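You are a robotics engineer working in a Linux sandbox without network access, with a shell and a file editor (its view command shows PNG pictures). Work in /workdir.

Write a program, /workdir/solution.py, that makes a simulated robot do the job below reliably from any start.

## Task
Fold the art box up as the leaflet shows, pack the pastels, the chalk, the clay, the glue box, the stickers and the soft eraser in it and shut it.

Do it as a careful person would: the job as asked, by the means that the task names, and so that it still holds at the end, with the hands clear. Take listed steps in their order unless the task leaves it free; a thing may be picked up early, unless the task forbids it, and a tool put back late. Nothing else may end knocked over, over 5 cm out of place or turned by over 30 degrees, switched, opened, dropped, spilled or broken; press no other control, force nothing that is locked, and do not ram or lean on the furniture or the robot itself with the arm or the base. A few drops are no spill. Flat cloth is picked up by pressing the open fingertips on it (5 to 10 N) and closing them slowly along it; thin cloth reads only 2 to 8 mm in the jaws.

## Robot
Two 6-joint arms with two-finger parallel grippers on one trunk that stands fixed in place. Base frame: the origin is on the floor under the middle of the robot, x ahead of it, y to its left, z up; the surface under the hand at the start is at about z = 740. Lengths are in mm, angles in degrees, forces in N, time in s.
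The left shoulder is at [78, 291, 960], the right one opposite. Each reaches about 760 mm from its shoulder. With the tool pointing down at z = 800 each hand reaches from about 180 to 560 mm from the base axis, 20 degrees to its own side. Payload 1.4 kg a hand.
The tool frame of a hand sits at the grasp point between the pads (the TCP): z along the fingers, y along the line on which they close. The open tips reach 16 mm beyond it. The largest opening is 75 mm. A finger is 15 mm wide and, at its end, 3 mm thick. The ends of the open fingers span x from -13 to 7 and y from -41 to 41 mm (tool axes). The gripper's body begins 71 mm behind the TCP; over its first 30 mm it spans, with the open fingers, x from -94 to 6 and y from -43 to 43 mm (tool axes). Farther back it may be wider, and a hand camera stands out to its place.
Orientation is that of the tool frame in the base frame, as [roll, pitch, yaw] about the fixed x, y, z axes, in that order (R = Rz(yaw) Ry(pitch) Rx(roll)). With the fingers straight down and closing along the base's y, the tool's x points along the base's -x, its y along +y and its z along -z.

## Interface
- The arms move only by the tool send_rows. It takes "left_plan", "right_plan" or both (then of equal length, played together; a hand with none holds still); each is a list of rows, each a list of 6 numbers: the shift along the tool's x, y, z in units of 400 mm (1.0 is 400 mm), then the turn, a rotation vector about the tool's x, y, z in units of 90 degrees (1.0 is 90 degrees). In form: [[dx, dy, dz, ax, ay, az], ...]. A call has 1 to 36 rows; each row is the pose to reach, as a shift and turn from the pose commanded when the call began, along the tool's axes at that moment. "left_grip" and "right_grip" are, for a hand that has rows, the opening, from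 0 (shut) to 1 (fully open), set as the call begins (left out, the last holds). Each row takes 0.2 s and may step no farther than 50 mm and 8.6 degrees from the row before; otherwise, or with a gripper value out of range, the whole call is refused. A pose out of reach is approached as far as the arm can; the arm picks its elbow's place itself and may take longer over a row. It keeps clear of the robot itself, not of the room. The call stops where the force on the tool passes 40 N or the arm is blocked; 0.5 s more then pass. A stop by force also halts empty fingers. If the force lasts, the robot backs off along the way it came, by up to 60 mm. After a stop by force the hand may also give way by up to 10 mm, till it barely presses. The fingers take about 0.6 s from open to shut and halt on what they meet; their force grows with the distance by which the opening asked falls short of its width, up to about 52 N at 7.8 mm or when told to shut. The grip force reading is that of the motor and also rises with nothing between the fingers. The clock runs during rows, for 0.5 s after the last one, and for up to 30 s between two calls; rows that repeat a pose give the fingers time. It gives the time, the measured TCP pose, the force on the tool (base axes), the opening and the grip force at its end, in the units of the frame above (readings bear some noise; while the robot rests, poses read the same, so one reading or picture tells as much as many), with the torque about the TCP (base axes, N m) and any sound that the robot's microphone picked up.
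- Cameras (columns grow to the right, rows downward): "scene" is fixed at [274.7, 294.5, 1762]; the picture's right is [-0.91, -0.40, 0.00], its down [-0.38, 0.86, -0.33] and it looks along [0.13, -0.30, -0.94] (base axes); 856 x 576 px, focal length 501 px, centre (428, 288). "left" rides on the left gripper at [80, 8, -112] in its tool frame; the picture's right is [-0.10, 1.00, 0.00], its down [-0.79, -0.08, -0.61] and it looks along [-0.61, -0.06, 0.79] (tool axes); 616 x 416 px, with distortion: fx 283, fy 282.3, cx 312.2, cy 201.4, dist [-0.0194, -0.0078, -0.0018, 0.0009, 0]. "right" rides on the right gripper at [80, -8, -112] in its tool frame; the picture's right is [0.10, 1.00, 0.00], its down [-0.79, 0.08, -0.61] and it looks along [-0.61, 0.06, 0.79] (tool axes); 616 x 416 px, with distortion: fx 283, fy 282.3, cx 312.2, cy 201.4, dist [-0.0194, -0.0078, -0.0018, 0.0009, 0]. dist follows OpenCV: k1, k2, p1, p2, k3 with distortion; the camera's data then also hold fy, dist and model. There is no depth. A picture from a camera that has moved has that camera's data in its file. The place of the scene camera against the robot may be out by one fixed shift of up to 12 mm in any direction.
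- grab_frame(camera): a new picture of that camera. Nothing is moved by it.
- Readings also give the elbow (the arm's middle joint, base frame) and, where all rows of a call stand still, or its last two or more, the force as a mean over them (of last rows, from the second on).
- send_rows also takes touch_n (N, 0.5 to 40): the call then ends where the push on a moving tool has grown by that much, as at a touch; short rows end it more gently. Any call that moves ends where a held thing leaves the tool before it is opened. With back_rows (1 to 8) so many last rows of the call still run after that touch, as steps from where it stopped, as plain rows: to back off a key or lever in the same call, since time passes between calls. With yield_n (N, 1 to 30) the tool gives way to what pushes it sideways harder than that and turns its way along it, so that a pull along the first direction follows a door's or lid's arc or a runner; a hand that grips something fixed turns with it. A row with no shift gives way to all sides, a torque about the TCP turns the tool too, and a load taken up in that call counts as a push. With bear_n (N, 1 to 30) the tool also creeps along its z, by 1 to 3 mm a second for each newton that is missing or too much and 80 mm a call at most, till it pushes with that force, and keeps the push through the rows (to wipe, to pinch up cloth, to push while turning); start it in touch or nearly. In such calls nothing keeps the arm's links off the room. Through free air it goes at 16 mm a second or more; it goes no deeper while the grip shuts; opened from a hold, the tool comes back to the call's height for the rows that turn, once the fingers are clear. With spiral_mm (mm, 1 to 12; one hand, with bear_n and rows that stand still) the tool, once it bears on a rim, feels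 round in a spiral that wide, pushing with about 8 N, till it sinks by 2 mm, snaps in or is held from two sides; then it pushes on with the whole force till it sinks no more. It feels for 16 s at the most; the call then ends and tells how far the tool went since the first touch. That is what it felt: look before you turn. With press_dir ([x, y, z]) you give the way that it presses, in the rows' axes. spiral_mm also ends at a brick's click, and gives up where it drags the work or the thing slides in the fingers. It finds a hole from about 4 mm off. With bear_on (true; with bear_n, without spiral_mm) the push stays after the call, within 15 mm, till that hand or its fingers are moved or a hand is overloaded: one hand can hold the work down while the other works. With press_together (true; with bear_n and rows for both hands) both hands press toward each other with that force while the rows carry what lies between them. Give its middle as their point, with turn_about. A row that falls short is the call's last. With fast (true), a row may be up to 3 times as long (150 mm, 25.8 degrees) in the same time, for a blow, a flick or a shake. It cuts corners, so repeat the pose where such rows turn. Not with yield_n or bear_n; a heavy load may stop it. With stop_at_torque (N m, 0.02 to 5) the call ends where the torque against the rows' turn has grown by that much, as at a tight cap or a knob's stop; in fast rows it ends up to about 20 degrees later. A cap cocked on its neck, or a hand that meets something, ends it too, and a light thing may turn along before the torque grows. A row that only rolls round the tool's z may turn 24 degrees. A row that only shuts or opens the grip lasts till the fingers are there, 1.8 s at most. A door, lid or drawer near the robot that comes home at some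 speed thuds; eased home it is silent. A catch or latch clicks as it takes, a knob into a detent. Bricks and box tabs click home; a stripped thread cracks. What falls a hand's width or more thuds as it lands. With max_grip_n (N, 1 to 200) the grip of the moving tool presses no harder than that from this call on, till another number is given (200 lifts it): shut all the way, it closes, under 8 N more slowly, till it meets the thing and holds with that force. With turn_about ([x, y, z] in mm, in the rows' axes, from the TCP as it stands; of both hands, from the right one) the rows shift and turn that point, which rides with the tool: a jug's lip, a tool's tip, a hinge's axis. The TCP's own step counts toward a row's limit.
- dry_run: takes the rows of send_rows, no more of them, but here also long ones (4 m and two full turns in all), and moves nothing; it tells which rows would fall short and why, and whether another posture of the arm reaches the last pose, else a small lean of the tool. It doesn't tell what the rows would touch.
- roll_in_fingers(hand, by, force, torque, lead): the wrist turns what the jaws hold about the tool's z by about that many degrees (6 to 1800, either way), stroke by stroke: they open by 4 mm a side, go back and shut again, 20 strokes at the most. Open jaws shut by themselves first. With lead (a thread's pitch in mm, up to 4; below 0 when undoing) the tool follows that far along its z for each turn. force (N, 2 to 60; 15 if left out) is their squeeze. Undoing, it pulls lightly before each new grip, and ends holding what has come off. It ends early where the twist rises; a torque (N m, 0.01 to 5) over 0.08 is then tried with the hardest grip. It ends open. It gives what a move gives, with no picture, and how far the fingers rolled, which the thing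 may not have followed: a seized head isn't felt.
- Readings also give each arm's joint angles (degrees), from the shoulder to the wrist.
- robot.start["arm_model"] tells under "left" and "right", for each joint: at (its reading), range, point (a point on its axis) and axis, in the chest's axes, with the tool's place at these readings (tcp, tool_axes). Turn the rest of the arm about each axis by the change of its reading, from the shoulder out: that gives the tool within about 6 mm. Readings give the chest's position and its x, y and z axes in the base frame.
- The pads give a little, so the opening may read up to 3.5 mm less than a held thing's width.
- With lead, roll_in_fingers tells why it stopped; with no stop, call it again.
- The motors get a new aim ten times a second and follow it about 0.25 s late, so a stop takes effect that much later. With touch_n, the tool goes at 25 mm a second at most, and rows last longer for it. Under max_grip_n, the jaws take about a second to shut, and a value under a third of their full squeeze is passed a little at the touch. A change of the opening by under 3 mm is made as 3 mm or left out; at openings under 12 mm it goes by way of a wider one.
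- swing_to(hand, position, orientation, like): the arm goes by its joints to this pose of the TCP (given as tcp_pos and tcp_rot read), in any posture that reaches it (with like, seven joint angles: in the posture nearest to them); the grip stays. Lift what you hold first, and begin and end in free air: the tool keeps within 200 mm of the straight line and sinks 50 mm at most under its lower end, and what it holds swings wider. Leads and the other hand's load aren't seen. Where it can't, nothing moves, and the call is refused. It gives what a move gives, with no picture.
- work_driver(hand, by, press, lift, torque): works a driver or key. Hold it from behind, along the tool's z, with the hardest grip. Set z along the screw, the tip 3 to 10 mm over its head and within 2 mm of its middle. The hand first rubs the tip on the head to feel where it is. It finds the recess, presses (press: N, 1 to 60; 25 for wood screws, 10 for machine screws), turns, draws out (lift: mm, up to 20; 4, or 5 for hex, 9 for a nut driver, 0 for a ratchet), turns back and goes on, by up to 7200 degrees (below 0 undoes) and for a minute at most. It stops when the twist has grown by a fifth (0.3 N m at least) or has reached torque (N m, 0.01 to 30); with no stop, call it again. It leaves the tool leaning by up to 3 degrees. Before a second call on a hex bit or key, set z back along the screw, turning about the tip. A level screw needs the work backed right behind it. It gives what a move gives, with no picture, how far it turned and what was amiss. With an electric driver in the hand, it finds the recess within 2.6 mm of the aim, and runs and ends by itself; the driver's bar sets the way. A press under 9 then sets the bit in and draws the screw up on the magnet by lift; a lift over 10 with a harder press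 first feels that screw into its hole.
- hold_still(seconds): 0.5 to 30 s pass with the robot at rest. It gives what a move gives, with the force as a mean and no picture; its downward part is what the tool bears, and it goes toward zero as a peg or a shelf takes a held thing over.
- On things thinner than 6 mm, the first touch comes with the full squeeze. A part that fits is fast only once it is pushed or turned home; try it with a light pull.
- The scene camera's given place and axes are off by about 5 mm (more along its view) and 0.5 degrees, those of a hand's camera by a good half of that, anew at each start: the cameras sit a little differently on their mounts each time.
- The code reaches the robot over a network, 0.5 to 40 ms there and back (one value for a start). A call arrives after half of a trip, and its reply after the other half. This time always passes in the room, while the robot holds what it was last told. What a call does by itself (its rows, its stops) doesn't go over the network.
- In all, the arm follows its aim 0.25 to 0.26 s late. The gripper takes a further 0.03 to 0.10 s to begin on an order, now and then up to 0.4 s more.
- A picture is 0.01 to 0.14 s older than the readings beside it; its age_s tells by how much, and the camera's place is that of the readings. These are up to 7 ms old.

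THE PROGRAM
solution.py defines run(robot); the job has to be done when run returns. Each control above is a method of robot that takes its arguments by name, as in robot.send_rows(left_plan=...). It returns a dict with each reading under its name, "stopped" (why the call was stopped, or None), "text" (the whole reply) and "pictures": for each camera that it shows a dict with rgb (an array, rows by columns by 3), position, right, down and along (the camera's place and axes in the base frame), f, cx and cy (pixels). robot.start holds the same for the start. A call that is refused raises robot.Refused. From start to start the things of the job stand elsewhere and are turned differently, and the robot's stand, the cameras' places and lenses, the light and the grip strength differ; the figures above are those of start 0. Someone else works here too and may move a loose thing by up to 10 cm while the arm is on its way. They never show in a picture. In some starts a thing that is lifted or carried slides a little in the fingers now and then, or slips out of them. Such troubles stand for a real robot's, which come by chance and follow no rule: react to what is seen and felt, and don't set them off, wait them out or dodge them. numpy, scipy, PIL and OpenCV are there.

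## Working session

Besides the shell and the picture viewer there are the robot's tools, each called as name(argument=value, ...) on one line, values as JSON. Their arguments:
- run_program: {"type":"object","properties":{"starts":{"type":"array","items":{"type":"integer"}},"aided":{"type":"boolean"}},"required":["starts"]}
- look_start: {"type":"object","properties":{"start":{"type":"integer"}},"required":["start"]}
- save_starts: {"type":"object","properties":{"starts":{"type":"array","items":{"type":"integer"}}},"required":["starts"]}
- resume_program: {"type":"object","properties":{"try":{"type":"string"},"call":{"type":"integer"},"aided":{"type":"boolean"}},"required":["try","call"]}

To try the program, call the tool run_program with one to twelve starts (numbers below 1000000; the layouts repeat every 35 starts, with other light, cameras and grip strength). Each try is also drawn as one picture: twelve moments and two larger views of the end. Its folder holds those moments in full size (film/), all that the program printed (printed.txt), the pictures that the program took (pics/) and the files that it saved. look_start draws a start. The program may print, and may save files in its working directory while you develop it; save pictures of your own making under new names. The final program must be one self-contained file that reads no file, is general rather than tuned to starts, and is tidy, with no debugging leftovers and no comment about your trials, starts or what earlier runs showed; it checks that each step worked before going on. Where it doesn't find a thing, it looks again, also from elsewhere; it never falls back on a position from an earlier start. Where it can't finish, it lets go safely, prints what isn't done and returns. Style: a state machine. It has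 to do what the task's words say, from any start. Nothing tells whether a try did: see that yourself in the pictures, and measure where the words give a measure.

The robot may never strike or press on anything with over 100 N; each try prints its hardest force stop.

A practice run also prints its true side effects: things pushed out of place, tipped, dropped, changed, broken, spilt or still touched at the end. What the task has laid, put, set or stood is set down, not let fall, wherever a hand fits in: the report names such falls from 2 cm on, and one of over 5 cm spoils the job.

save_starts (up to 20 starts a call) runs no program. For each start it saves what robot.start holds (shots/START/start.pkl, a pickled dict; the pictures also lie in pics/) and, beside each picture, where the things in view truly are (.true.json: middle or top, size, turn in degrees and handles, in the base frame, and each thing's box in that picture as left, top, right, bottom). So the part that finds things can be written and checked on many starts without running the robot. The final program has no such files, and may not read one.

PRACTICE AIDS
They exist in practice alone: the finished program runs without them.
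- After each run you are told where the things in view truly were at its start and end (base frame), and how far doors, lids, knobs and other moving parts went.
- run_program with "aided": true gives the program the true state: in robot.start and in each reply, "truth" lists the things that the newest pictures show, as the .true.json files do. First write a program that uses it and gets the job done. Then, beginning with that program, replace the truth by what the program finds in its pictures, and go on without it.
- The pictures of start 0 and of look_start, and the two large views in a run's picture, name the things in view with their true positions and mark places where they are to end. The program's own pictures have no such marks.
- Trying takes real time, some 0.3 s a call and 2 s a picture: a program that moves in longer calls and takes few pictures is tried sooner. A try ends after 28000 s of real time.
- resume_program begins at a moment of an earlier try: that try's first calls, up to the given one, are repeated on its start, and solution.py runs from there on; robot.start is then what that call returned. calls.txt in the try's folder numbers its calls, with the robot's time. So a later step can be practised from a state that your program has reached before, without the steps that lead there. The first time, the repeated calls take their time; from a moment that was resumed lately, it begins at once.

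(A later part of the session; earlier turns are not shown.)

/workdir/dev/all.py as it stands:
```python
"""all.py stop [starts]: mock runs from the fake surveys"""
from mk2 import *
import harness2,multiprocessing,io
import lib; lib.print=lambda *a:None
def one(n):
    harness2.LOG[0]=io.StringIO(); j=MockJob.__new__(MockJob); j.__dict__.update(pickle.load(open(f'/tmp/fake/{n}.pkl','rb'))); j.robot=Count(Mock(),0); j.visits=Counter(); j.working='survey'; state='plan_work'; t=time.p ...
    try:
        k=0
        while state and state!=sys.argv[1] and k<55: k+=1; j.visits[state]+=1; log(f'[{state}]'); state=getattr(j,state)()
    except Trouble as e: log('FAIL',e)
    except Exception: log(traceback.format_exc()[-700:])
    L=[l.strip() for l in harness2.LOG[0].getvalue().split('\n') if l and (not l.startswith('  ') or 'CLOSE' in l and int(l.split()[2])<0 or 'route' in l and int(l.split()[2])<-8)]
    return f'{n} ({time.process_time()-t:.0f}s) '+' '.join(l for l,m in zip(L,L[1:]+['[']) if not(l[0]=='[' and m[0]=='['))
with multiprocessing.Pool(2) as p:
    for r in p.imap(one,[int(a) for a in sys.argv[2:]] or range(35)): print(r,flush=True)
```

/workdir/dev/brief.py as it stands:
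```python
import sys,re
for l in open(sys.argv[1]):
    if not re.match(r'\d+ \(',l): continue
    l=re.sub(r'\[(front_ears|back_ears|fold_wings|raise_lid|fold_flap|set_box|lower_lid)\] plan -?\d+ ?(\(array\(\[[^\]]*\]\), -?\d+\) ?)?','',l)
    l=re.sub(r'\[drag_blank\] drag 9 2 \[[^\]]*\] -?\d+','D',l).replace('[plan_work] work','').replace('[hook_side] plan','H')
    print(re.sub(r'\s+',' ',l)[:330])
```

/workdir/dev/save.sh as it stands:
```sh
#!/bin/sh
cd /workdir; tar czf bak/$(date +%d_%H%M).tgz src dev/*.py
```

```bash
cd /workdir/dev; python3 all.py - 6 10 28 16 24 5 11 8 12 15 > /tmp/all.txt; python3 brief.py /tmp/all.txt; python3 mk2.py -; cat ../solution.py; sh save.sh 2>/dev/null; cd ..; sh dev/save.sh
```

```text
6 (66s) 8.5 [385. -66.] -25 [(385, -66, -25)] set() [] 30 D H 7 
10 (69s) 5.2 [ 385. -146.] -15 [(399, -152, -15), (385, -146, -15)] set() [] 0 D D H 7 
28 (55s) 2.5 [415. -98.] -15 [(415, -98, -15)] {'soft eraser'} ['soft eraser'] 0 D D H 7 
16 (70s) 4.0 [ 385. -114.] -20 [(473, -115, 14), (433, -114, -20)] {'soft eraser'} ['soft eraser'] 0 D D H 7 
24 (34s) -6.3 [415. -50.] -20 [(415, -50, -20)] {'chalk', 'pastels'} ['pastels', 'chalk'] 60 D H 7 [pack] draw soft eraser [ 741. -478.] [ 567. -431.] CLOSE right -1 [ 213.7 -492.6 18.1] 
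5 (67s) 8.7 [400. -50.] -20 [(393, -33, -20), (400, -50, -20)] {'soft eraser'} ['soft eraser'] 0 D H 7 
11 (54s) 9.7 [415. -66.] -20 [(415, -66, -20)] set() [] 30 D H 7 [pack] draw soft eraser [ 737. -361.] [ 557. -361.] 
8 (61s) 9.6 [385. -50.] -10 [(385, -50, -10)] set() [] 0 D H 7 [pack] draw pastels [ 650. -228.] [ 470. -228.] 
12 (70s) 8.7 [400. -50.] -20 [(424, -50, -20)] {'chalk'} ['chalk'] 0 D H 7 [pack] draw clay [672. 400.] [498. 353.] 
15 (66s) 5.5 [385. -82.] -20 [(433, -82, -20)] {'clay'} ['clay', 'soft eraser'] 0 D H 7 
import sys; sys.path.insert(0,'/workdir/dev')
from harness2 import *
def run(robot): launch(robot,None)
```

run_program(starts=[4,7,6,10,28,16,24,5,11,8,12,15], aided=true)

```text
start 4: the program ran to its end; ended at 917 s after 509 calls; force stops 1, the hardest at 64 N; side effects: art clay on the floor; art clay was dropped, not set down; picture: runs/063_start4/film.png
truly, at the start (base frame, mm): art box middle [420.0, -366.0, 741.0], turned -38.0 degrees; pastels middle [653.0, 64.0, 748.0], turned 143.0 degrees; art box inside top [421.0, -365.0, 743.0], turned -38.0 degrees; chalk middle [702.0, -84.0, 750.0], turned 128.0 degrees; clay middle [505.0, 8.0, 749.0], turned -29.0 degrees; glue box middle [88.0, -512.0, 750.0], turned -110.0 degrees; stickers middle [216.0, -611.0, 750.0], turned -5.0 degrees; soft eraser middle [337.0, -622.0, 748.0], turned -35.0 degrees; art box left front ear middle [250.0, -377.0, 741.0], turned to -0.0 degrees (shut 90.0, open 0.0); art box left side middle [319.0, -288.0, 741.0], turned to 0.0 degrees (shut 90.0, open 0.0); art box front wall middle [351.0, -456.0, 741.0], turned to -0.0 degrees (shut 90.0, open 0.0); art box wall top middle [333.0, -480.0, 741.0], turned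 to -0.0 degrees (shut 90.0, open 0.0); art box inner wall middle [315.0, -503.0, 741.0], turned to -0.0 degrees (shut 90.0, open 0.0); art box left back ear middle [388.0, -199.0, 741.0], turned to 0.0 degrees (shut 90.0, open 0.0); art box back wall middle [489.0, -277.0, 741.0], turned to -0.0 degrees (shut 90.0, open 0.0); art box right front ear middle [453.0, -534.0, 741.0], turned to -0.0 degrees (shut 90.0, open 0.0)
truly, at the end (base frame, mm): art box middle [395.0, -122.0, 742.0], turned 1.0 degrees; pastels middle [668.0, 60.0, 748.0], turned 148.0 degrees; art box inside top [395.0, -120.0, 743.0], turned 1.0 degrees; chalk middle [706.0, -80.0, 750.0], turned 124.0 degrees; glue box middle [88.0, -512.0, 750.0], turned -110.0 degrees; stickers middle [214.0, -617.0, 750.0], turned -12.0 degrees; soft eraser middle [333.0, -639.0, 748.0], turned -17.0 degrees; art box wall top middle [398.0, -244.0, 781.0], turned to 95.6 degrees (shut 90.0, open 0.0); art box left front ear middle [314.0, -198.0, 776.0], turned to 106.6 degrees (shut 90.0, open 0.0); art box inner wall middle [398.0, -223.0, 764.0], turned to 85.5 degrees (shut 90.0, open 0.0); art box front wall middle [398.0, -227.0, 760.0], turned to 43.9 degrees (shut 90.0, open 0.0); art box lid flap middle [387.0, 203.0, 739.0], turned to -0.6 degrees (shut 90.0, open 0.0); art box left side middle [285.0, -124.0, 767.0], turned to 71.5 degrees (shut 90.0, open 0.0); art box right front ear middle [515.0, -231.0, 763.0], turned to -8.5 degrees (shut 90.0, open 0.0); art box left lid wing middle [272.0, 100.0, 741.0], turned to -0.1 degrees (shut 90.0, open 0.0); art box lid middle [390.0, 100.0, 741.0], turned to -1.3 degrees (shut 90.0, open 0.0)
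truly, parts that move: art box left front ear turns from 90 (shut) to 0 (open) degrees: -0 at the start, -78.9 to 171.9 on the way, 106.6 at the end; art box left side turns from 90 (shut) to 0 (open) degrees: 0 at the start, 0 to 161.5 on the way, 71.5 at the end; art box front wall turns from 90 (shut) to 0 (open) degrees: -0 at the start, -8 to 107 on the way, 43.9 at the end; art box wall top turns from 90 (shut) to 0 (open) degrees: -0 at the start, -2.1 to 157.2 on the way, 95.6 at the end; art box inner wall turns from 90 (shut) to 0 (open) degrees: -0 at the start, -1.3 to 85.5 on the way, 85.5 at the end; art box left back ear turns from 90 (shut) to 0 (open) degrees: 0 at the start, -78.9 to 0 on the way, -39.4 at the end; art box back wall turns from 90 (shut) to 0 (open) degrees: -0 at the start, -0 to 8.4 on the way, 0.6 at the end; art box right front ear turns from 90 (shut) to 0 (open) degrees: -0 at the start, -20.2 to 1.1 on the way, -8.5 at the end

start 7: the program ran to its end; ended at 904 s after 532 calls; force stops 0; side effects: art box on the floor; art chalk on the floor; art chalk was dropped, not set down; chalk was let fall 73 cm into its place; picture: runs/063_start7/film.png
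truly, at the start (base frame, mm): art box middle [358.0, -341.0, 741.0], turned -66.0 degrees; pastels middle [771.0, -144.0, 748.0], turned -113.0 degrees; art box inside top [360.0, -340.0, 743.0], turned -66.0 degrees; chalk middle [713.0, 35.0, 750.0], turned -68.0 degrees; clay middle [643.0, -70.0, 749.0], turned -38.0 degrees; glue box middle [379.0, -687.0, 750.0], turned -41.0 degrees; stickers middle [67.0, -482.0, 750.0], turned 125.0 degrees; soft eraser middle [321.0, -582.0, 748.0], turned 133.0 degrees; art box inner wall middle [200.0, -410.0, 741.0], turned to -0.0 degrees (shut 90.0, open 0.0); art box right front ear middle [307.0, -503.0, 741.0], turned to -0.0 degrees (shut 90.0, open 0.0); art box wall top middle [227.0, -399.0, 741.0], turned to -0.0 degrees (shut 90.0, open 0.0); art box front wall middle [255.0, -387.0, 741.0], turned to -0.0 degrees (shut 90.0, open 0.0); art box right side middle [410.0, -458.0, 741.0], turned to 0.0 degrees (shut 90.0, open 0.0); art box left front ear middle [204.0, -269.0, 741.0], turned to -0.0 degrees (shut 90.0, open 0.0); art box left side middle [306.0, -224.0, 741.0], turned to 0.0 degrees (shut 90.0, open 0.0)
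truly, at the end (base frame, mm): art box middle [563.0, 80.0, 2.0], turned 156.0 degrees; pastels middle [266.0, -574.0, 748.0], turned -180.0 degrees; art box inside top [563.0, 81.0, 0.0], turned 156.0 degrees; chalk middle [418.0, 581.0, 18.0], turned 89.0 degrees; clay middle [669.0, -37.0, 755.0], turned -72.0 degrees; glue box middle [128.0, -514.0, 750.0], turned 179.0 degrees; stickers middle [67.0, -481.0, 750.0], turned 125.0 degrees; soft eraser middle [127.0, -512.0, 768.0], turned 1.0 degrees; art kit leaflet middle [636.0, -572.0, 873.0], turned -140.0 degrees
truly, parts that move: art box inner wall turns from 90 (shut) to 0 (open) degrees: -0 at the start, -0 to -0 on the way, -0 at the end; art box right front ear turns from 90 (shut) to 0 (open) degrees: -0 at the start, -0 to 0.1 on the way, 0.1 at the end; art box wall top turns from 90 (shut) to 0 (open) degrees: -0 at the start, -0 to 0.1 on the way, 0.1 at the end; art box front wall turns from 90 (shut) to 0 (open) degrees: -0 at the start, -0 to -0 on the way, -0 at the end; art box right side turns from 90 (shut) to 0 (open) degrees: 0 at the start, 0 to 1.6 on the way, 1.6 at the end; art box left front ear turns from 90 (shut) to 0 (open) degrees: -0 at the start, -0 to -0 on the way, -0 at the end; art box left side turns from 90 (shut) to 0 (open) degrees: 0 at the start, -1.5 to 0 on the way, -1.4 at the end; art box left back ear turns from 90 (shut) to 0 (open) degrees: 0 at the start, 0 to 1.2 on the way, 1 at the end

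start 6: the program ran to its end; ended at 499 s after 298 calls; force stops 0; side effects: none; picture: runs/063_start6/film.png
truly, at the start (base frame, mm): art box middle [364.0, -77.0, 741.0], turned -25.0 degrees; pastels middle [409.0, 345.0, 748.0], turned 141.0 degrees; art box inside top [365.0, -75.0, 743.0], turned -25.0 degrees; chalk middle [275.0, 279.0, 750.0], turned 171.0 degrees; clay middle [665.0, 237.0, 749.0], turned -148.0 degrees; glue box middle [327.0, -342.0, 750.0], turned -31.0 degrees; stickers middle [458.0, -423.0, 750.0], turned 173.0 degrees; soft eraser middle [491.0, -295.0, 748.0], turned -179.0 degrees; art box wall top middle [304.0, -207.0, 741.0], turned to -0.0 degrees (shut 90.0, open 0.0); art box inner wall middle [291.0, -233.0, 741.0], turned to -0.0 degrees (shut 90.0, open 0.0); art box front wall middle [316.0, -180.0, 741.0], turned to -0.0 degrees (shut 90.0, open 0.0); art box right front ear middle [433.0, -233.0, 741.0], turned to -0.0 degrees (shut 90.0, open 0.0); art box left front ear middle [200.0, -125.0, 741.0], turned to -0.0 degrees (shut 90.0, open 0.0); art box right side middle [480.0, -131.0, 741.0], turned to 0.0 degrees (shut 90.0, open 0.0); art box left side middle [248.0, -23.0, 741.0], turned to 0.0 degrees (shut 90.0, open 0.0); art box back wall middle [412.0, 26.0, 741.0], turned to -0.0 degrees (shut 90.0, open 0.0)
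truly, at the end (base frame, mm): art box middle [379.0, -70.0, 742.0], turned -25.0 degrees; pastels middle [409.0, 345.0, 748.0], turned 141.0 degrees; art box inside top [379.0, -68.0, 743.0], turned -25.0 degrees; chalk middle [275.0, 279.0, 750.0], turned 171.0 degrees; clay middle [665.0, 237.0, 749.0], turned -148.0 degrees; glue box middle [327.0, -342.0, 750.0], turned -31.0 degrees; stickers middle [458.0, -423.0, 750.0], turned 173.0 degrees; soft eraser middle [491.0, -295.0, 748.0], turned -179.0 degrees; art box right front ear middle [408.0, -178.0, 768.0], turned to 85.6 degrees (shut 90.0, open 0.0); art box wall top middle [318.0, -200.0, 742.0], turned to 0.0 degrees (shut 90.0, open 0.0); art box inner wall middle [306.0, -226.0, 742.0], turned to -0.0 degrees (shut 90.0, open 0.0); art box front wall middle [331.0, -173.0, 741.0], turned to -0.0 degrees (shut 90.0, open 0.0); art box left front ear middle [265.0, -127.0, 769.0], turned to 55.7 degrees (shut 90.0, open 0.0); art box right side middle [471.0, -113.0, 768.0], turned to 89.6 degrees (shut 90.0, open 0.0); art box left side middle [286.0, -26.0, 768.0], turned to 87.1 degrees (shut 90.0, open 0.0); art box left lid wing middle [367.0, 183.0, 742.0], turned to 0.0 degrees (shut 90.0, open 0.0)
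truly, parts that move: art box wall top turns from 90 (shut) to 0 (open) degrees: -0 at the start, -0 to 0.1 on the way, 0 at the end; art box inner wall turns from 90 (shut) to 0 (open) degrees: -0 at the start, -0 to -0 on the way, -0 at the end; art box front wall turns from 90 (shut) to 0 (open) degrees: -0 at the start, -0 to 2 on the way, -0 at the end; art box right front ear turns from 90 (shut) to 0 (open) degrees: -0 at the start, -75.6 to 145.8 on the way, 85.6 at the end; art box left front ear turns from 90 (shut) to 0 (open) degrees: -0 at the start, -77.6 to 98.7 on the way, 55.7 at the end; art box right side turns from 90 (shut) to 0 (open) degrees: 0 at the start, 0 to 160.6 on the way, 89.6 at the end; art box left side turns from 90 (shut) to 0 (open) degrees: 0 at the start, 0 to 161 on the way, 87.1 at the end; art box back wall turns from 90 (shut) to 0 (open) degrees: -0 at the start, -0 to 2.4 on the way, 0 at the end

start 10: the program ran to its end; ended at 951 s after 526 calls; force stops 0; side effects: none; picture: runs/063_start10/film.png
truly, at the start (base frame, mm): art box middle [413.0, -158.0, 741.0], turned 36.0 degrees; pastels middle [297.0, 263.0, 748.0], turned 66.0 degrees; art box inside top [412.0, -157.0, 743.0], turned 36.0 degrees; chalk middle [615.0, 295.0, 750.0], turned -178.0 degrees; clay middle [410.0, 275.0, 749.0], turned -19.0 degrees; glue box middle [354.0, -446.0, 750.0], turned -178.0 degrees; stickers middle [443.0, -480.0, 750.0], turned -166.0 degrees; soft eraser middle [526.0, -393.0, 748.0], turned 113.0 degrees; art box left front ear middle [376.0, -325.0, 741.0], turned to -0.0 degrees (shut 90.0, open 0.0); art box left side middle [309.0, -234.0, 741.0], turned to 0.0 degrees (shut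 90.0, open 0.0); art box right lid wing middle [374.0, 93.0, 741.0], turned to 0.0 degrees (shut 90.0, open 0.0); green gym shirt middle [478.0, 830.0, 742.0], its own corners (two of the hem, then the upper outer ends) [[246.0, 663.0, 742.0], [246.0, 996.0, 742.0], [593.0, 1082.0, 743.0], [592.0, 577.0, 743.0]], the middle of its top edge [680.0, 830.0, 742.0], 100% lying open; art box lid flap middle [220.0, 104.0, 741.0], turned to 0.0 degrees (shut 90.0, open 0.0); art box inner wall middle [515.0, -297.0, 741.0], turned to -0.0 degrees (shut 90.0, open 0.0); art box wall top middle [497.0, -273.0, 741.0], turned to -0.0 degrees (shut 90.0, open 0.0); art box left back ear middle [243.0, -143.0, 741.0], turned to 0.0 degrees (shut 90.0, open 0.0)
truly, at the end (base frame, mm): art box middle [374.0, -140.0, 741.0], turned 10.0 degrees; art box inside top [374.0, -138.0, 743.0], turned 10.0 degrees; art box wall top middle [388.0, -222.0, 795.0], turned to 84.4 degrees (shut 90.0, open 0.0); art box front wall middle [388.0, -226.0, 768.0], turned to 89.5 degrees (shut 90.0, open 0.0); art box inner wall middle [387.0, -219.0, 769.0], turned to 94.8 degrees (shut 90.0, open 0.0); art box lid flap middle [386.0, -214.0, 766.0], turned to 85.5 degrees (shut 90.0, open 0.0); art box lid middle [373.0, -133.0, 792.0], turned to 94.3 degrees (shut 90.0, open 0.0); art box left side middle [274.0, -157.0, 768.0], turned to 89.7 degrees (shut 90.0, open 0.0); art box left lid wing middle [277.0, -152.0, 771.0], turned to 88.1 degrees (shut 90.0, open 0.0); art box right lid wing middle [468.0, -120.0, 771.0], turned to 91.1 degrees (shut 90.0, open 0.0); art box right side middle [474.0, -123.0, 768.0], turned to 89.8 degrees (shut 90.0, open 0.0); art box left back ear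 middle [289.0, -70.0, 768.0], turned to 89.5 degrees (shut 90.0, open 0.0); art box back wall middle [359.0, -54.0, 768.0], turned to 87.7 degrees (shut 90.0, open 0.0); art kit leaflet middle [736.0, -196.0, 873.0], turned -82.0 degrees
truly, parts that move: art box left front ear turns from 90 (shut) to 0 (open) degrees: -0 at the start, -77.5 to 144.6 on the way, 89.6 at the end; art box left side turns from 90 (shut) to 0 (open) degrees: 0 at the start, 0 to 160.9 on the way, 89.7 at the end; art box right lid wing turns from 90 (shut) to 0 (open) degrees: 0 at the start, 0 to 155.2 on the way, 91.1 at the end; art box lid flap turns from 90 (shut) to 0 (open) degrees: 0 at the start, -0.6 to 149 on the way, 85.5 at the end; art box inner wall turns from 90 (shut) to 0 (open) degrees: -0 at the start, -0 to 119.8 on the way, 94.8 at the end; art box wall top turns from 90 (shut) to 0 (open) degrees: -0 at the start, -0 to 97.5 on the way, 84.4 at the end; art box left back ear turns from 90 (shut) to 0 (open) degrees: 0 at the start, -77.4 to 172 on the way, 89.5 at the end; art box lid turns from 90 (shut) to 0 (open) degrees: -0 at the start, -0.8 to 94.4 on the way, 94.3 at the end

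start 28: the program ran to its end; ended at 908 s after 503 calls; force stops 0; side effects: none; picture: runs/063_start28/film.png
truly, at the start (base frame, mm): art box middle [542.0, -69.0, 741.0], turned 32.0 degrees; pastels middle [424.0, 344.0, 748.0], turned -80.0 degrees; art box inside top [541.0, -68.0, 743.0], turned 32.0 degrees; chalk middle [527.0, 341.0, 750.0], turned 152.0 degrees; clay middle [458.0, 469.0, 749.0], turned 108.0 degrees; glue box middle [368.0, -396.0, 750.0], turned 78.0 degrees; stickers middle [523.0, -392.0, 750.0], turned 49.0 degrees; soft eraser middle [474.0, -297.0, 748.0], turned 11.0 degrees; art box left back ear middle [374.0, -41.0, 741.0], turned to 0.0 degrees (shut 90.0, open 0.0); art box left side middle [433.0, -136.0, 741.0], turned to 0.0 degrees (shut 90.0, open 0.0); art box left lid wing middle [324.0, 60.0, 741.0], turned to 0.0 degrees (shut 90.0, open 0.0); art box left front ear middle [492.0, -232.0, 741.0], turned to -0.0 degrees (shut 90.0, open 0.0); art box back wall middle [483.0, 27.0, 741.0], turned to -0.0 degrees (shut 90.0, open 0.0); art box lid middle [426.0, 119.0, 741.0], turned to 0.0 degrees (shut 90.0, open 0.0); art box front wall middle [602.0, -165.0, 741.0], turned to -0.0 degrees (shut 90.0, open 0.0); art box lid flap middle [372.0, 207.0, 741.0], turned to 0.0 degrees (shut 90.0, open 0.0)
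truly, at the end (base frame, mm): art box wall top middle [410.0, -145.0, 795.0], turned to 79.5 degrees (shut 90.0, open 0.0); art box front wall middle [411.0, -149.0, 768.0], turned to 89.6 degrees (shut 90.0, open 0.0); art box inner wall middle [410.0, -142.0, 770.0], turned to 99.6 degrees (shut 90.0, open 0.0); art box lid flap middle [409.0, -137.0, 766.0], turned to 85.4 degrees (shut 90.0, open 0.0); art box left side middle [297.0, -78.0, 768.0], turned to 89.7 degrees (shut 90.0, open 0.0); art box left lid wing middle [301.0, -73.0, 771.0], turned to 90.7 degrees (shut 90.0, open 0.0); art box lid middle [396.0, -56.0, 791.0], turned to 94.4 degrees (shut 90.0, open 0.0); art box back wall middle [384.0, 24.0, 768.0], turned to 87.7 degrees (shut 90.0, open 0.0); art box right lid wing middle [493.0, -43.0, 771.0], turned to 88.6 degrees (shut 90.0, open 0.0); art box right side middle [498.0, -47.0, 768.0], turned to 89.7 degrees (shut 90.0, open 0.0)
truly, parts that move: art box left back ear turns from 90 (shut) to 0 (open) degrees: 0 at the start, -76.8 to 172 on the way, 89.5 at the end; art box left side turns from 90 (shut) to 0 (open) degrees: 0 at the start, -0.1 to 160.8 on the way, 89.7 at the end; art box left lid wing turns from 90 (shut) to 0 (open) degrees: 0 at the start, 0 to 154.6 on the way, 90.7 at the end; art box left front ear turns from 90 (shut) to 0 (open) degrees: -0 at the start, -76.9 to 144.6 on the way, 89.6 at the end; art box back wall turns from 90 (shut) to 0 (open) degrees: -0 at the start, -2.1 to 90.5 on the way, 87.7 at the end; art box lid turns from 90 (shut) to 0 (open) degrees: 0 at the start, -1 to 94.6 on the way, 94.4 at the end; art box front wall turns from 90 (shut) to 0 (open) degrees: -0 at the start, -0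 to 90.5 on the way, 89.6 at the end; art box lid flap turns from 90 (shut) to 0 (open) degrees: 0 at the start, -1.4 to 149.1 on the way, 85.4 at the end

start 16: the program ran to its end; ended at 901 s after 513 calls; force stops 0; side effects: none; picture: runs/063_start16/film.png
truly, at the start (base frame, mm): art box middle [413.0, -116.0, 741.0], turned 26.0 degrees; pastels middle [370.0, 312.0, 748.0], turned -41.0 degrees; art box inside top [413.0, -114.0, 743.0], turned 26.0 degrees; chalk middle [500.0, 343.0, 750.0], turned 82.0 degrees; clay middle [652.0, 404.0, 749.0], turned -50.0 degrees; glue box middle [652.0, -415.0, 750.0], turned 164.0 degrees; stickers middle [485.0, -396.0, 750.0], turned 83.0 degrees; soft eraser middle [301.0, -321.0, 748.0], turned 56.0 degrees; art box lid middle [317.0, 83.0, 741.0], turned to -0.0 degrees (shut 90.0, open 0.0); art box left side middle [298.0, -172.0, 741.0], turned to 0.0 degrees (shut 90.0, open 0.0); art box lid flap middle [272.0, 177.0, 741.0], turned to 0.0 degrees (shut 90.0, open 0.0); art box left front ear middle [347.0, -273.0, 741.0], turned to -0.0 degrees (shut 90.0, open 0.0); art box right lid wing middle [421.0, 138.0, 741.0], turned to 0.0 degrees (shut 90.0, open 0.0); art box front wall middle [463.0, -218.0, 741.0], turned to -0.0 degrees (shut 90.0, open 0.0); art box left lid wing middle [210.0, 35.0, 741.0], turned to 0.0 degrees (shut 90.0, open 0.0); art box left back ear middle [249.0, -70.0, 741.0], turned to 0.0 degrees (shut 90.0, open 0.0)
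truly, at the end (base frame, mm): art box middle [422.0, -88.0, 741.0], turned 9.0 degrees; art box wall top middle [435.0, -170.0, 795.0], turned to 83.4 degrees (shut 90.0, open 0.0); art box front wall middle [435.0, -173.0, 768.0], turned to 89.5 degrees (shut 90.0, open 0.0); art box inner wall middle [434.0, -166.0, 769.0], turned to 95.7 degrees (shut 90.0, open 0.0); art box lid flap middle [434.0, -162.0, 769.0], turned to 86.3 degrees (shut 90.0, open 0.0); art box left side middle [321.0, -104.0, 768.0], turned to 89.8 degrees (shut 90.0, open 0.0); art box left lid wing middle [326.0, -99.0, 772.0], turned to 91.0 degrees (shut 90.0, open 0.0); art box lid middle [420.0, -81.0, 793.0], turned to 93.6 degrees (shut 90.0, open 0.0); art box right lid wing middle [516.0, -68.0, 772.0], turned to 91.4 degrees (shut 90.0, open 0.0); art box right side middle [522.0, -71.0, 768.0], turned to 89.7 degrees (shut 90.0, open 0.0); art box back wall middle [408.0, -1.0, 768.0], turned to 87.7 degrees (shut 90.0, open 0.0)
truly, parts that move: art box lid turns from 90 (shut) to 0 (open) degrees: -0 at the start, -1.1 to 94.6 on the way, 93.6 at the end; art box left side turns from 90 (shut) to 0 (open) degrees: 0 at the start, 0 to 161.3 on the way, 89.8 at the end; art box lid flap turns from 90 (shut) to 0 (open) degrees: 0 at the start, -1 to 148.9 on the way, 86.3 at the end; art box left front ear turns from 90 (shut) to 0 (open) degrees: -0 at the start, -78.6 to 145.1 on the way, 89.6 at the end; art box right lid wing turns from 90 (shut) to 0 (open) degrees: 0 at the start, -0.4 to 155.6 on the way, 91.4 at the end; art box front wall turns from 90 (shut) to 0 (open) degrees: -0 at the start, -0 to 90.5 on the way, 89.5 at the end; art box left lid wing turns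 from 90 (shut) to 0 (open) degrees: 0 at the start, 0 to 155 on the way, 91 at the end; art box left back ear turns from 90 (shut) to 0 (open) degrees: 0 at the start, -78.6 to 172 on the way, 89.5 at the end

start 24: the program ran to its end; ended at 925 s after 521 calls; force stops 0; side effects: none; picture: runs/063_start24/film.png
truly, at the start (base frame, mm): art box middle [503.0, -173.0, 741.0], turned -14.0 degrees; pastels middle [449.0, 272.0, 748.0], turned -171.0 degrees; art box inside top [504.0, -171.0, 743.0], turned -14.0 degrees; chalk middle [554.0, 245.0, 750.0], turned 90.0 degrees; clay middle [717.0, 295.0, 749.0], turned -135.0 degrees; glue box middle [444.0, -465.0, 750.0], turned -29.0 degrees; stickers middle [687.0, -364.0, 750.0], turned -137.0 degrees; soft eraser middle [741.0, -478.0, 748.0], turned 114.0 degrees; art box left lid wing middle [442.0, 73.0, 741.0], turned to 0.0 degrees (shut 90.0, open 0.0); art box left back ear middle [405.0, -33.0, 741.0], turned to 0.0 degrees (shut 90.0, open 0.0); art box left side middle [379.0, -143.0, 741.0], turned to 0.0 degrees (shut 90.0, open 0.0); art box lid middle [555.0, 42.0, 741.0], turned to 0.0 degrees (shut 90.0, open 0.0); art box back wall middle [530.0, -63.0, 741.0], turned to -0.0 degrees (shut 90.0, open 0.0); art box lid flap middle [580.0, 143.0, 741.0], turned to 0.0 degrees (shut 90.0, open 0.0); art box left front ear middle [352.0, -252.0, 741.0], turned to -0.0 degrees (shut 90.0, open 0.0); art box inner wall middle [463.0, -340.0, 741.0], turned to -0.0 degrees (shut 90.0, open 0.0)
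truly, at the end (base frame, mm): art box inside top [448.0, -38.0, 743.0], turned 8.0 degrees; art box wall top middle [460.0, -123.0, 795.0], turned to 87.1 degrees (shut 90.0, open 0.0); art box front wall middle [461.0, -126.0, 768.0], turned to 89.5 degrees (shut 90.0, open 0.0); art box inner wall middle [460.0, -119.0, 769.0], turned to 92.2 degrees (shut 90.0, open 0.0); art box lid flap middle [459.0, -114.0, 766.0], turned to 85.2 degrees (shut 90.0, open 0.0); art box left side middle [347.0, -55.0, 768.0], turned to 89.7 degrees (shut 90.0, open 0.0); art box left lid wing middle [350.0, -50.0, 770.0], turned to 88.1 degrees (shut 90.0, open 0.0); art box back wall middle [435.0, 47.0, 768.0], turned to 87.7 degrees (shut 90.0, open 0.0); art box lid middle [447.0, -33.0, 791.0], turned to 94.5 degrees (shut 90.0, open 0.0); art box right lid wing middle [544.0, -21.0, 770.0], turned to 88.3 degrees (shut 90.0, open 0.0); art box right side middle [548.0, -25.0, 768.0], turned to 89.7 degrees (shut 90.0, open 0.0)
truly, parts that move: art box left lid wing turns from 90 (shut) to 0 (open) degrees: 0 at the start, -0.4 to 149.9 on the way, 88.1 at the end; art box left back ear turns from 90 (shut) to 0 (open) degrees: 0 at the start, -78.3 to 172 on the way, 89.5 at the end; art box left side turns from 90 (shut) to 0 (open) degrees: 0 at the start, -1.9 to 161.2 on the way, 89.7 at the end; art box lid turns from 90 (shut) to 0 (open) degrees: 0 at the start, -0.8 to 94.6 on the way, 94.5 at the end; art box back wall turns from 90 (shut) to 0 (open) degrees: -0 at the start, -0.5 to 90.5 on the way, 87.7 at the end; art box lid flap turns from 90 (shut) to 0 (open) degrees: 0 at the start, -0.6 to 148.6 on the way, 85.2 at the end; art box left front ear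 turns from 90 (shut) to 0 (open) degrees: -0 at the start, -78.4 to 144.4 on the way, 89.6 at the end; art box inner wall turns from 90 (shut) to 0 (open) degrees: -0 at the start, -0 to 120.3 on the way, 92.2 at the end

start 5: the program ran to its end; ended at 893 s after 485 calls; force stops 0; side effects: none; picture: runs/063_start5/film.png
truly, at the start (base frame, mm): art box middle [386.0, -16.0, 741.0], turned 12.0 degrees; pastels middle [308.0, 534.0, 748.0], turned 38.0 degrees; art box inside top [386.0, -14.0, 743.0], turned 12.0 degrees; chalk middle [392.0, 419.0, 750.0], turned -82.0 degrees; clay middle [587.0, 338.0, 749.0], turned -77.0 degrees; glue box middle [357.0, -349.0, 750.0], turned 40.0 degrees; stickers middle [542.0, -322.0, 750.0], turned -97.0 degrees; soft eraser middle [304.0, -258.0, 748.0], turned -74.0 degrees; art box left front ear middle [285.0, -153.0, 741.0], turned to -0.0 degrees (shut 90.0, open 0.0); art box left side middle [261.0, -43.0, 741.0], turned to 0.0 degrees (shut 90.0, open 0.0); art box front wall middle [411.0, -126.0, 741.0], turned to -0.0 degrees (shut 90.0, open 0.0); art box wall top middle [417.0, -155.0, 741.0], turned to -0.0 degrees (shut 90.0, open 0.0); art box inner wall middle [423.0, -184.0, 741.0], turned to -0.0 degrees (shut 90.0, open 0.0); art box lid flap middle [316.0, 302.0, 741.0], turned to 0.0 degrees (shut 90.0, open 0.0); art box left back ear middle [237.0, 67.0, 741.0], turned to 0.0 degrees (shut 90.0, open 0.0); art box back wall middle [362.0, 95.0, 741.0], turned to -0.0 degrees (shut 90.0, open 0.0)
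truly, at the end (base frame, mm): art box inside top [375.0, -36.0, 743.0], turned 9.0 degrees; art box wall top middle [389.0, -120.0, 795.0], turned to 78.2 degrees (shut 90.0, open 0.0); art box front wall middle [389.0, -124.0, 768.0], turned to 89.6 degrees (shut 90.0, open 0.0); art box inner wall middle [388.0, -117.0, 770.0], turned to 100.9 degrees (shut 90.0, open 0.0); art box lid flap middle [387.0, -112.0, 766.0], turned to 85.3 degrees (shut 90.0, open 0.0); art box left side middle [275.0, -54.0, 768.0], turned to 89.7 degrees (shut 90.0, open 0.0); art box back wall middle [362.0, 49.0, 768.0], turned to 87.8 degrees (shut 90.0, open 0.0); art box left lid wing middle [278.0, -49.0, 770.0], turned to 88.1 degrees (shut 90.0, open 0.0); art box lid middle [374.0, -31.0, 791.0], turned to 94.6 degrees (shut 90.0, open 0.0); art box right lid wing middle [471.0, -18.0, 770.0], turned to 88.4 degrees (shut 90.0, open 0.0); art box right side middle [476.0, -22.0, 768.0], turned to 89.7 degrees (shut 90.0, open 0.0)
truly, parts that move: art box left front ear turns from 90 (shut) to 0 (open) degrees: -0 at the start, -78.5 to 144.4 on the way, 89.6 at the end; art box left side turns from 90 (shut) to 0 (open) degrees: 0 at the start, 0 to 161.2 on the way, 89.7 at the end; art box front wall turns from 90 (shut) to 0 (open) degrees: -0 at the start, -0 to 90.5 on the way, 89.6 at the end; art box wall top turns from 90 (shut) to 0 (open) degrees: -0 at the start, -0 to 92 on the way, 78.2 at the end; art box inner wall turns from 90 (shut) to 0 (open) degrees: -0 at the start, -0 to 121 on the way, 100.9 at the end; art box lid flap turns from 90 (shut) to 0 (open) degrees: 0 at the start, -0.1 to 148.8 on the way, 85.3 at the end; art box left back ear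 turns from 90 (shut) to 0 (open) degrees: 0 at the start, -78.4 to 172 on the way, 90.4 at the end; art box back wall turns from 90 (shut) to 0 (open) degrees: -0 at the start, -0.4 to 90.5 on the way, 87.8 at the end

start 11: the program ran to its end; ended at 817 s after 442 calls; force stops 0; side effects: none; picture: runs/063_start11/film.png
truly, at the start (base frame, mm): art box middle [510.0, -111.0, 741.0], turned -23.0 degrees; pastels middle [383.0, 380.0, 748.0], turned 157.0 degrees; art box inside top [510.0, -110.0, 743.0], turned -23.0 degrees; chalk middle [523.0, 324.0, 750.0], turned 163.0 degrees; clay middle [714.0, 280.0, 749.0], turned 130.0 degrees; glue box middle [399.0, -425.0, 750.0], turned 20.0 degrees; stickers middle [594.0, -390.0, 750.0], turned 37.0 degrees; soft eraser middle [737.0, -361.0, 748.0], turned -50.0 degrees; art box left front ear middle [348.0, -165.0, 741.0], turned to -0.0 degrees (shut 90.0, open 0.0); art box inner wall middle [442.0, -270.0, 741.0], turned to -0.0 degrees (shut 90.0, open 0.0); art box wall top middle [453.0, -243.0, 741.0], turned to -0.0 degrees (shut 90.0, open 0.0); art box front wall middle [465.0, -216.0, 741.0], turned to -0.0 degrees (shut 90.0, open 0.0); art box left back ear middle [436.0, 42.0, 741.0], turned to 0.0 degrees (shut 90.0, open 0.0); art box left lid wing middle [490.0, 141.0, 741.0], turned to 0.0 degrees (shut 90.0, open 0.0); art box left side middle [392.0, -61.0, 741.0], turned to 0.0 degrees (shut 90.0, open 0.0); art box right front ear middle [583.0, -265.0, 741.0], turned to -0.0 degrees (shut 90.0, open 0.0)
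truly, at the end (base frame, mm): art box inside top [396.0, -39.0, 743.0], turned 10.0 degrees; art box wall top middle [410.0, -123.0, 795.0], turned to 81.8 degrees (shut 90.0, open 0.0); art box front wall middle [411.0, -126.0, 768.0], turned to 89.5 degrees (shut 90.0, open 0.0); art box inner wall middle [410.0, -119.0, 769.0], turned to 97.4 degrees (shut 90.0, open 0.0); art box lid flap middle [409.0, -115.0, 766.0], turned to 85.4 degrees (shut 90.0, open 0.0); art box left side middle [296.0, -58.0, 768.0], turned to 89.7 degrees (shut 90.0, open 0.0); art box left lid wing middle [299.0, -53.0, 771.0], turned to 88.2 degrees (shut 90.0, open 0.0); art box back wall middle [381.0, 46.0, 768.0], turned to 87.7 degrees (shut 90.0, open 0.0); art box lid middle [395.0, -34.0, 791.0], turned to 94.4 degrees (shut 90.0, open 0.0); art box right side middle [496.0, -23.0, 768.0], turned to 89.7 degrees (shut 90.0, open 0.0)
truly, parts that move: art box left front ear turns from 90 (shut) to 0 (open) degrees: -0 at the start, -76.2 to 145.2 on the way, 89.6 at the end; art box inner wall turns from 90 (shut) to 0 (open) degrees: -0 at the start, -0 to 120.1 on the way, 97.4 at the end; art box wall top turns from 90 (shut) to 0 (open) degrees: -0 at the start, -0 to 97 on the way, 81.8 at the end; art box front wall turns from 90 (shut) to 0 (open) degrees: -0 at the start, -0 to 90.5 on the way, 89.5 at the end; art box left back ear turns from 90 (shut) to 0 (open) degrees: 0 at the start, -76.2 to 172 on the way, 89.6 at the end; art box left lid wing turns from 90 (shut) to 0 (open) degrees: 0 at the start, -0.1 to 149.9 on the way, 88.2 at the end; art box left side turns from 90 (shut) to 0 (open) degrees: 0 at the start, 0 to 160.6 on the way, 89.7 at the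 end; art box right front ear turns from 90 (shut) to 0 (open) degrees: -0 at the start, -63.3 to 145.7 on the way, 89.6 at the end

start 8: the program ran to its end; ended at 1066 s after 622 calls; force stops 2, the hardest at 40 N; side effects: none; picture: runs/063_start8/film.png
truly, at the start (base frame, mm): art box middle [410.0, -90.0, 741.0], turned 152.0 degrees; pastels middle [650.0, 228.0, 748.0], turned -2.0 degrees; art box inside top [409.0, -92.0, 743.0], turned 152.0 degrees; chalk middle [373.0, 310.0, 750.0], turned -175.0 degrees; clay middle [471.0, 400.0, 749.0], turned -46.0 degrees; glue box middle [653.0, -434.0, 750.0], turned -18.0 degrees; stickers middle [511.0, -399.0, 750.0], turned -99.0 degrees; soft eraser middle [573.0, -313.0, 748.0], turned -29.0 degrees; art box lid flap middle [258.0, -377.0, 741.0], turned to 0.0 degrees (shut 90.0, open 0.0); art box lid middle [306.0, -286.0, 741.0], turned to 0.0 degrees (shut 90.0, open 0.0); art box left lid wing middle [408.0, -344.0, 741.0], turned to 0.0 degrees (shut 90.0, open 0.0); art box right lid wing middle [201.0, -234.0, 741.0], turned to 0.0 degrees (shut 90.0, open 0.0); art box back wall middle [357.0, -190.0, 741.0], turned to -0.0 degrees (shut 90.0, open 0.0); art box left back ear middle [470.0, -250.0, 741.0], turned to 0.0 degrees (shut 90.0, open 0.0); art box right back ear middle [244.0, -130.0, 741.0], turned to 0.0 degrees (shut 90.0, open 0.0); art box right front ear middle [349.0, 69.0, 741.0], turned to -0.0 degrees (shut 90.0, open 0.0)
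truly, at the end (base frame, mm): art box middle [369.0, 38.0, 741.0], turned 170.0 degrees; art box wall top middle [383.0, 121.0, 795.0], turned to 80.1 degrees (shut 90.0, open 0.0); art box front wall middle [383.0, 124.0, 768.0], turned to 89.6 degrees (shut 90.0, open 0.0); art box inner wall middle [382.0, 117.0, 770.0], turned to 99.0 degrees (shut 90.0, open 0.0); art box right side middle [269.0, 55.0, 768.0], turned to 89.7 degrees (shut 90.0, open 0.0); art box right lid wing middle [272.0, 50.0, 771.0], turned to 88.4 degrees (shut 90.0, open 0.0); art box back wall middle [354.0, -48.0, 768.0], turned to 87.7 degrees (shut 90.0, open 0.0); art box lid middle [368.0, 31.0, 792.0], turned to 94.2 degrees (shut 90.0, open 0.0); art box right back ear middle [284.0, -32.0, 768.0], turned to 89.5 degrees (shut 90.0, open 0.0); art box left side middle [469.0, 21.0, 768.0], turned to 89.7 degrees (shut 90.0, open 0.0)
truly, parts that move: art box lid flap turns from 90 (shut) to 0 (open) degrees: 0 at the start, 0 to 148.7 on the way, 85.6 at the end; art box lid turns from 90 (shut) to 0 (open) degrees: 0 at the start, -0.9 to 94.6 on the way, 94.2 at the end; art box left lid wing turns from 90 (shut) to 0 (open) degrees: 0 at the start, -0.4 to 149.6 on the way, 88.1 at the end; art box right lid wing turns from 90 (shut) to 0 (open) degrees: 0 at the start, 0 to 150.4 on the way, 88.4 at the end; art box back wall turns from 90 (shut) to 0 (open) degrees: -0 at the start, -2.2 to 90.5 on the way, 87.7 at the end; art box left back ear turns from 90 (shut) to 0 (open) degrees: 0 at the start, -76.9 to 172 on the way, 90.2 at the end; art box right back ear turns from 90 (shut) to 0 (open) degrees: 0 at the start, -78.5 to 172 on the way, 89.5 at the end;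 art box right front ear turns from 90 (shut) to 0 (open) degrees: -0 at the start, -39.9 to 145.1 on the way, 89.6 at the end

start 12: the program ran to its end; ended at 1012 s after 575 calls; force stops 2, the hardest at 54 N; side effects: none; picture: runs/063_start12/film.png
truly, at the start (base frame, mm): art box middle [472.0, -49.0, 741.0], turned 26.0 degrees; pastels middle [367.0, 434.0, 748.0], turned 89.0 degrees; art box inside top [471.0, -48.0, 743.0], turned 26.0 degrees; chalk middle [509.0, 328.0, 750.0], turned -125.0 degrees; clay middle [672.0, 400.0, 749.0], turned 109.0 degrees; glue box middle [669.0, -236.0, 750.0], turned -176.0 degrees; stickers middle [702.0, -348.0, 750.0], turned 87.0 degrees; soft eraser middle [531.0, -335.0, 748.0], turned 107.0 degrees; art box left front ear middle [406.0, -206.0, 741.0], turned to -0.0 degrees (shut 90.0, open 0.0); art box left side middle [357.0, -105.0, 741.0], turned to 0.0 degrees (shut 90.0, open 0.0); art box front wall middle [521.0, -151.0, 741.0], turned to -0.0 degrees (shut 90.0, open 0.0); art box left back ear middle [308.0, -4.0, 741.0], turned to 0.0 degrees (shut 90.0, open 0.0); art box wall top middle [534.0, -178.0, 741.0], turned to -0.0 degrees (shut 90.0, open 0.0); art box inner wall middle [547.0, -205.0, 741.0], turned to -0.0 degrees (shut 90.0, open 0.0); art box back wall middle [423.0, 53.0, 741.0], turned to -0.0 degrees (shut 90.0, open 0.0); art box left lid wing middle [268.0, 102.0, 741.0], turned to 0.0 degrees (shut 90.0, open 0.0)
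truly, at the end (base frame, mm): art box inside top [372.0, -40.0, 743.0], turned 10.0 degrees; art box wall top middle [387.0, -124.0, 795.0], turned to 79.9 degrees (shut 90.0, open 0.0); art box front wall middle [387.0, -127.0, 768.0], turned to 89.6 degrees (shut 90.0, open 0.0); art box inner wall middle [386.0, -120.0, 770.0], turned to 99.2 degrees (shut 90.0, open 0.0); art box lid flap middle [385.0, -115.0, 766.0], turned to 85.3 degrees (shut 90.0, open 0.0); art box left side middle [272.0, -59.0, 768.0], turned to 90.0 degrees (shut 90.0, open 0.0); art box left lid wing middle [275.0, -54.0, 770.0], turned to 88.5 degrees (shut 90.0, open 0.0); art box lid middle [371.0, -35.0, 791.0], turned to 94.5 degrees (shut 90.0, open 0.0); art box back wall middle [357.0, 45.0, 768.0], turned to 87.8 degrees (shut 90.0, open 0.0); art box right lid wing middle [467.0, -20.0, 770.0], turned to 91.0 degrees (shut 90.0, open 0.0); art box right side middle [472.0, -24.0, 768.0], turned to 89.7 degrees (shut 90.0, open 0.0)
truly, parts that move: art box left front ear turns from 90 (shut) to 0 (open) degrees: -0 at the start, -77.5 to 145.2 on the way, 89.6 at the end; art box left side turns from 90 (shut) to 0 (open) degrees: 0 at the start, 0 to 160.9 on the way, 90 at the end; art box front wall turns from 90 (shut) to 0 (open) degrees: -0 at the start, -0 to 90.5 on the way, 89.6 at the end; art box left back ear turns from 90 (shut) to 0 (open) degrees: 0 at the start, -77.4 to 172 on the way, 89.5 at the end; art box wall top turns from 90 (shut) to 0 (open) degrees: -0 at the start, -0 to 97.3 on the way, 79.9 at the end; art box inner wall turns from 90 (shut) to 0 (open) degrees: -0 at the start, -0 to 120 on the way, 99.2 at the end; art box back wall turns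 from 90 (shut) to 0 (open) degrees: -0 at the start, -2.1 to 90.5 on the way, 87.8 at the end; art box left lid wing turns from 90 (shut) to 0 (open) degrees: 0 at the start, 0 to 150.6 on the way, 88.5 at the end

start 15: the program ran to its end; ended at 486 s after 277 calls; force stops 0; side effects: none; picture: runs/063_start15/film.png
truly, at the start (base frame, mm): art box middle [398.0, -75.0, 741.0], turned 10.0 degrees; pastels middle [432.0, 431.0, 748.0], turned -141.0 degrees; art box inside top [398.0, -73.0, 743.0], turned 10.0 degrees; chalk middle [446.0, 319.0, 750.0], turned -176.0 degrees; clay middle [551.0, 182.0, 749.0], turned 129.0 degrees; glue box middle [322.0, -381.0, 750.0], turned 33.0 degrees; stickers middle [505.0, -386.0, 750.0], turned 54.0 degrees; soft eraser middle [516.0, -298.0, 748.0], turned 26.0 degrees; art box front wall middle [418.0, -187.0, 741.0], turned to -0.0 degrees (shut 90.0, open 0.0); art box left front ear middle [291.0, -208.0, 741.0], turned to -0.0 degrees (shut 90.0, open 0.0); art box wall top middle [423.0, -216.0, 741.0], turned to -0.0 degrees (shut 90.0, open 0.0); art box inner wall middle [428.0, -245.0, 741.0], turned to -0.0 degrees (shut 90.0, open 0.0); art box left side middle [272.0, -97.0, 741.0], turned to 0.0 degrees (shut 90.0, open 0.0); art box right front ear middle [544.0, -164.0, 741.0], turned to -0.0 degrees (shut 90.0, open 0.0); art box right side middle [525.0, -53.0, 741.0], turned to 0.0 degrees (shut 90.0, open 0.0); art box back wall middle [379.0, 37.0, 741.0], turned to -0.0 degrees (shut 90.0, open 0.0)
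truly, at the end (base frame, mm): art box middle [379.0, -85.0, 742.0], turned -20.0 degrees; pastels middle [432.0, 431.0, 748.0], turned -141.0 degrees; art box inside top [380.0, -84.0, 743.0], turned -20.0 degrees; chalk middle [446.0, 319.0, 750.0], turned -176.0 degrees; clay middle [545.0, 376.0, 749.0], turned 180.0 degrees; glue box middle [322.0, -381.0, 750.0], turned 33.0 degrees; stickers middle [505.0, -386.0, 750.0], turned 54.0 degrees; soft eraser middle [516.0, -298.0, 748.0], turned 26.0 degrees; art box right front ear middle [419.0, -190.0, 768.0], turned to 85.1 degrees (shut 90.0, open 0.0); art box wall top middle [331.0, -220.0, 742.0], turned to 0.1 degrees (shut 90.0, open 0.0); art box inner wall middle [322.0, -248.0, 742.0], turned to -0.0 degrees (shut 90.0, open 0.0); art box front wall middle [341.0, -192.0, 741.0], turned to -0.0 degrees (shut 90.0, open 0.0); art box left front ear middle [270.0, -153.0, 770.0], turned to 53.4 degrees (shut 90.0, open 0.0); art box right side middle [475.0, -119.0, 768.0], turned to 89.9 degrees (shut 90.0, open 0.0); art box left side middle [282.0, -50.0, 768.0], turned to 85.7 degrees (shut 90.0, open 0.0); art box left lid wing middle [344.0, 166.0, 742.0], turned to 0.1 degrees (shut 90.0, open 0.0)
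truly, parts that move: art box front wall turns from 90 (shut) to 0 (open) degrees: -0 at the start, -0 to 1.9 on the way, -0 at the end; art box left front ear turns from 90 (shut) to 0 (open) degrees: -0 at the start, -77.7 to 99.3 on the way, 53.4 at the end; art box wall top turns from 90 (shut) to 0 (open) degrees: -0 at the start, -0 to 0.1 on the way, 0.1 at the end; art box inner wall turns from 90 (shut) to 0 (open) degrees: -0 at the start, -0 to -0 on the way, -0 at the end; art box left side turns from 90 (shut) to 0 (open) degrees: 0 at the start, 0 to 161 on the way, 85.7 at the end; art box right front ear turns from 90 (shut) to 0 (open) degrees: -0 at the start, -71.4 to 145 on the way, 85.1 at the end; art box right side turns from 90 (shut) to 0 (open) degrees: 0 at the start, 0 to 159.7 on the way, 89.9 at the end; art box back wall turns from 90 (shut) to 0 (open) degrees: -0 at the start, -0 to 2.8 on the way, 0 at the end
```

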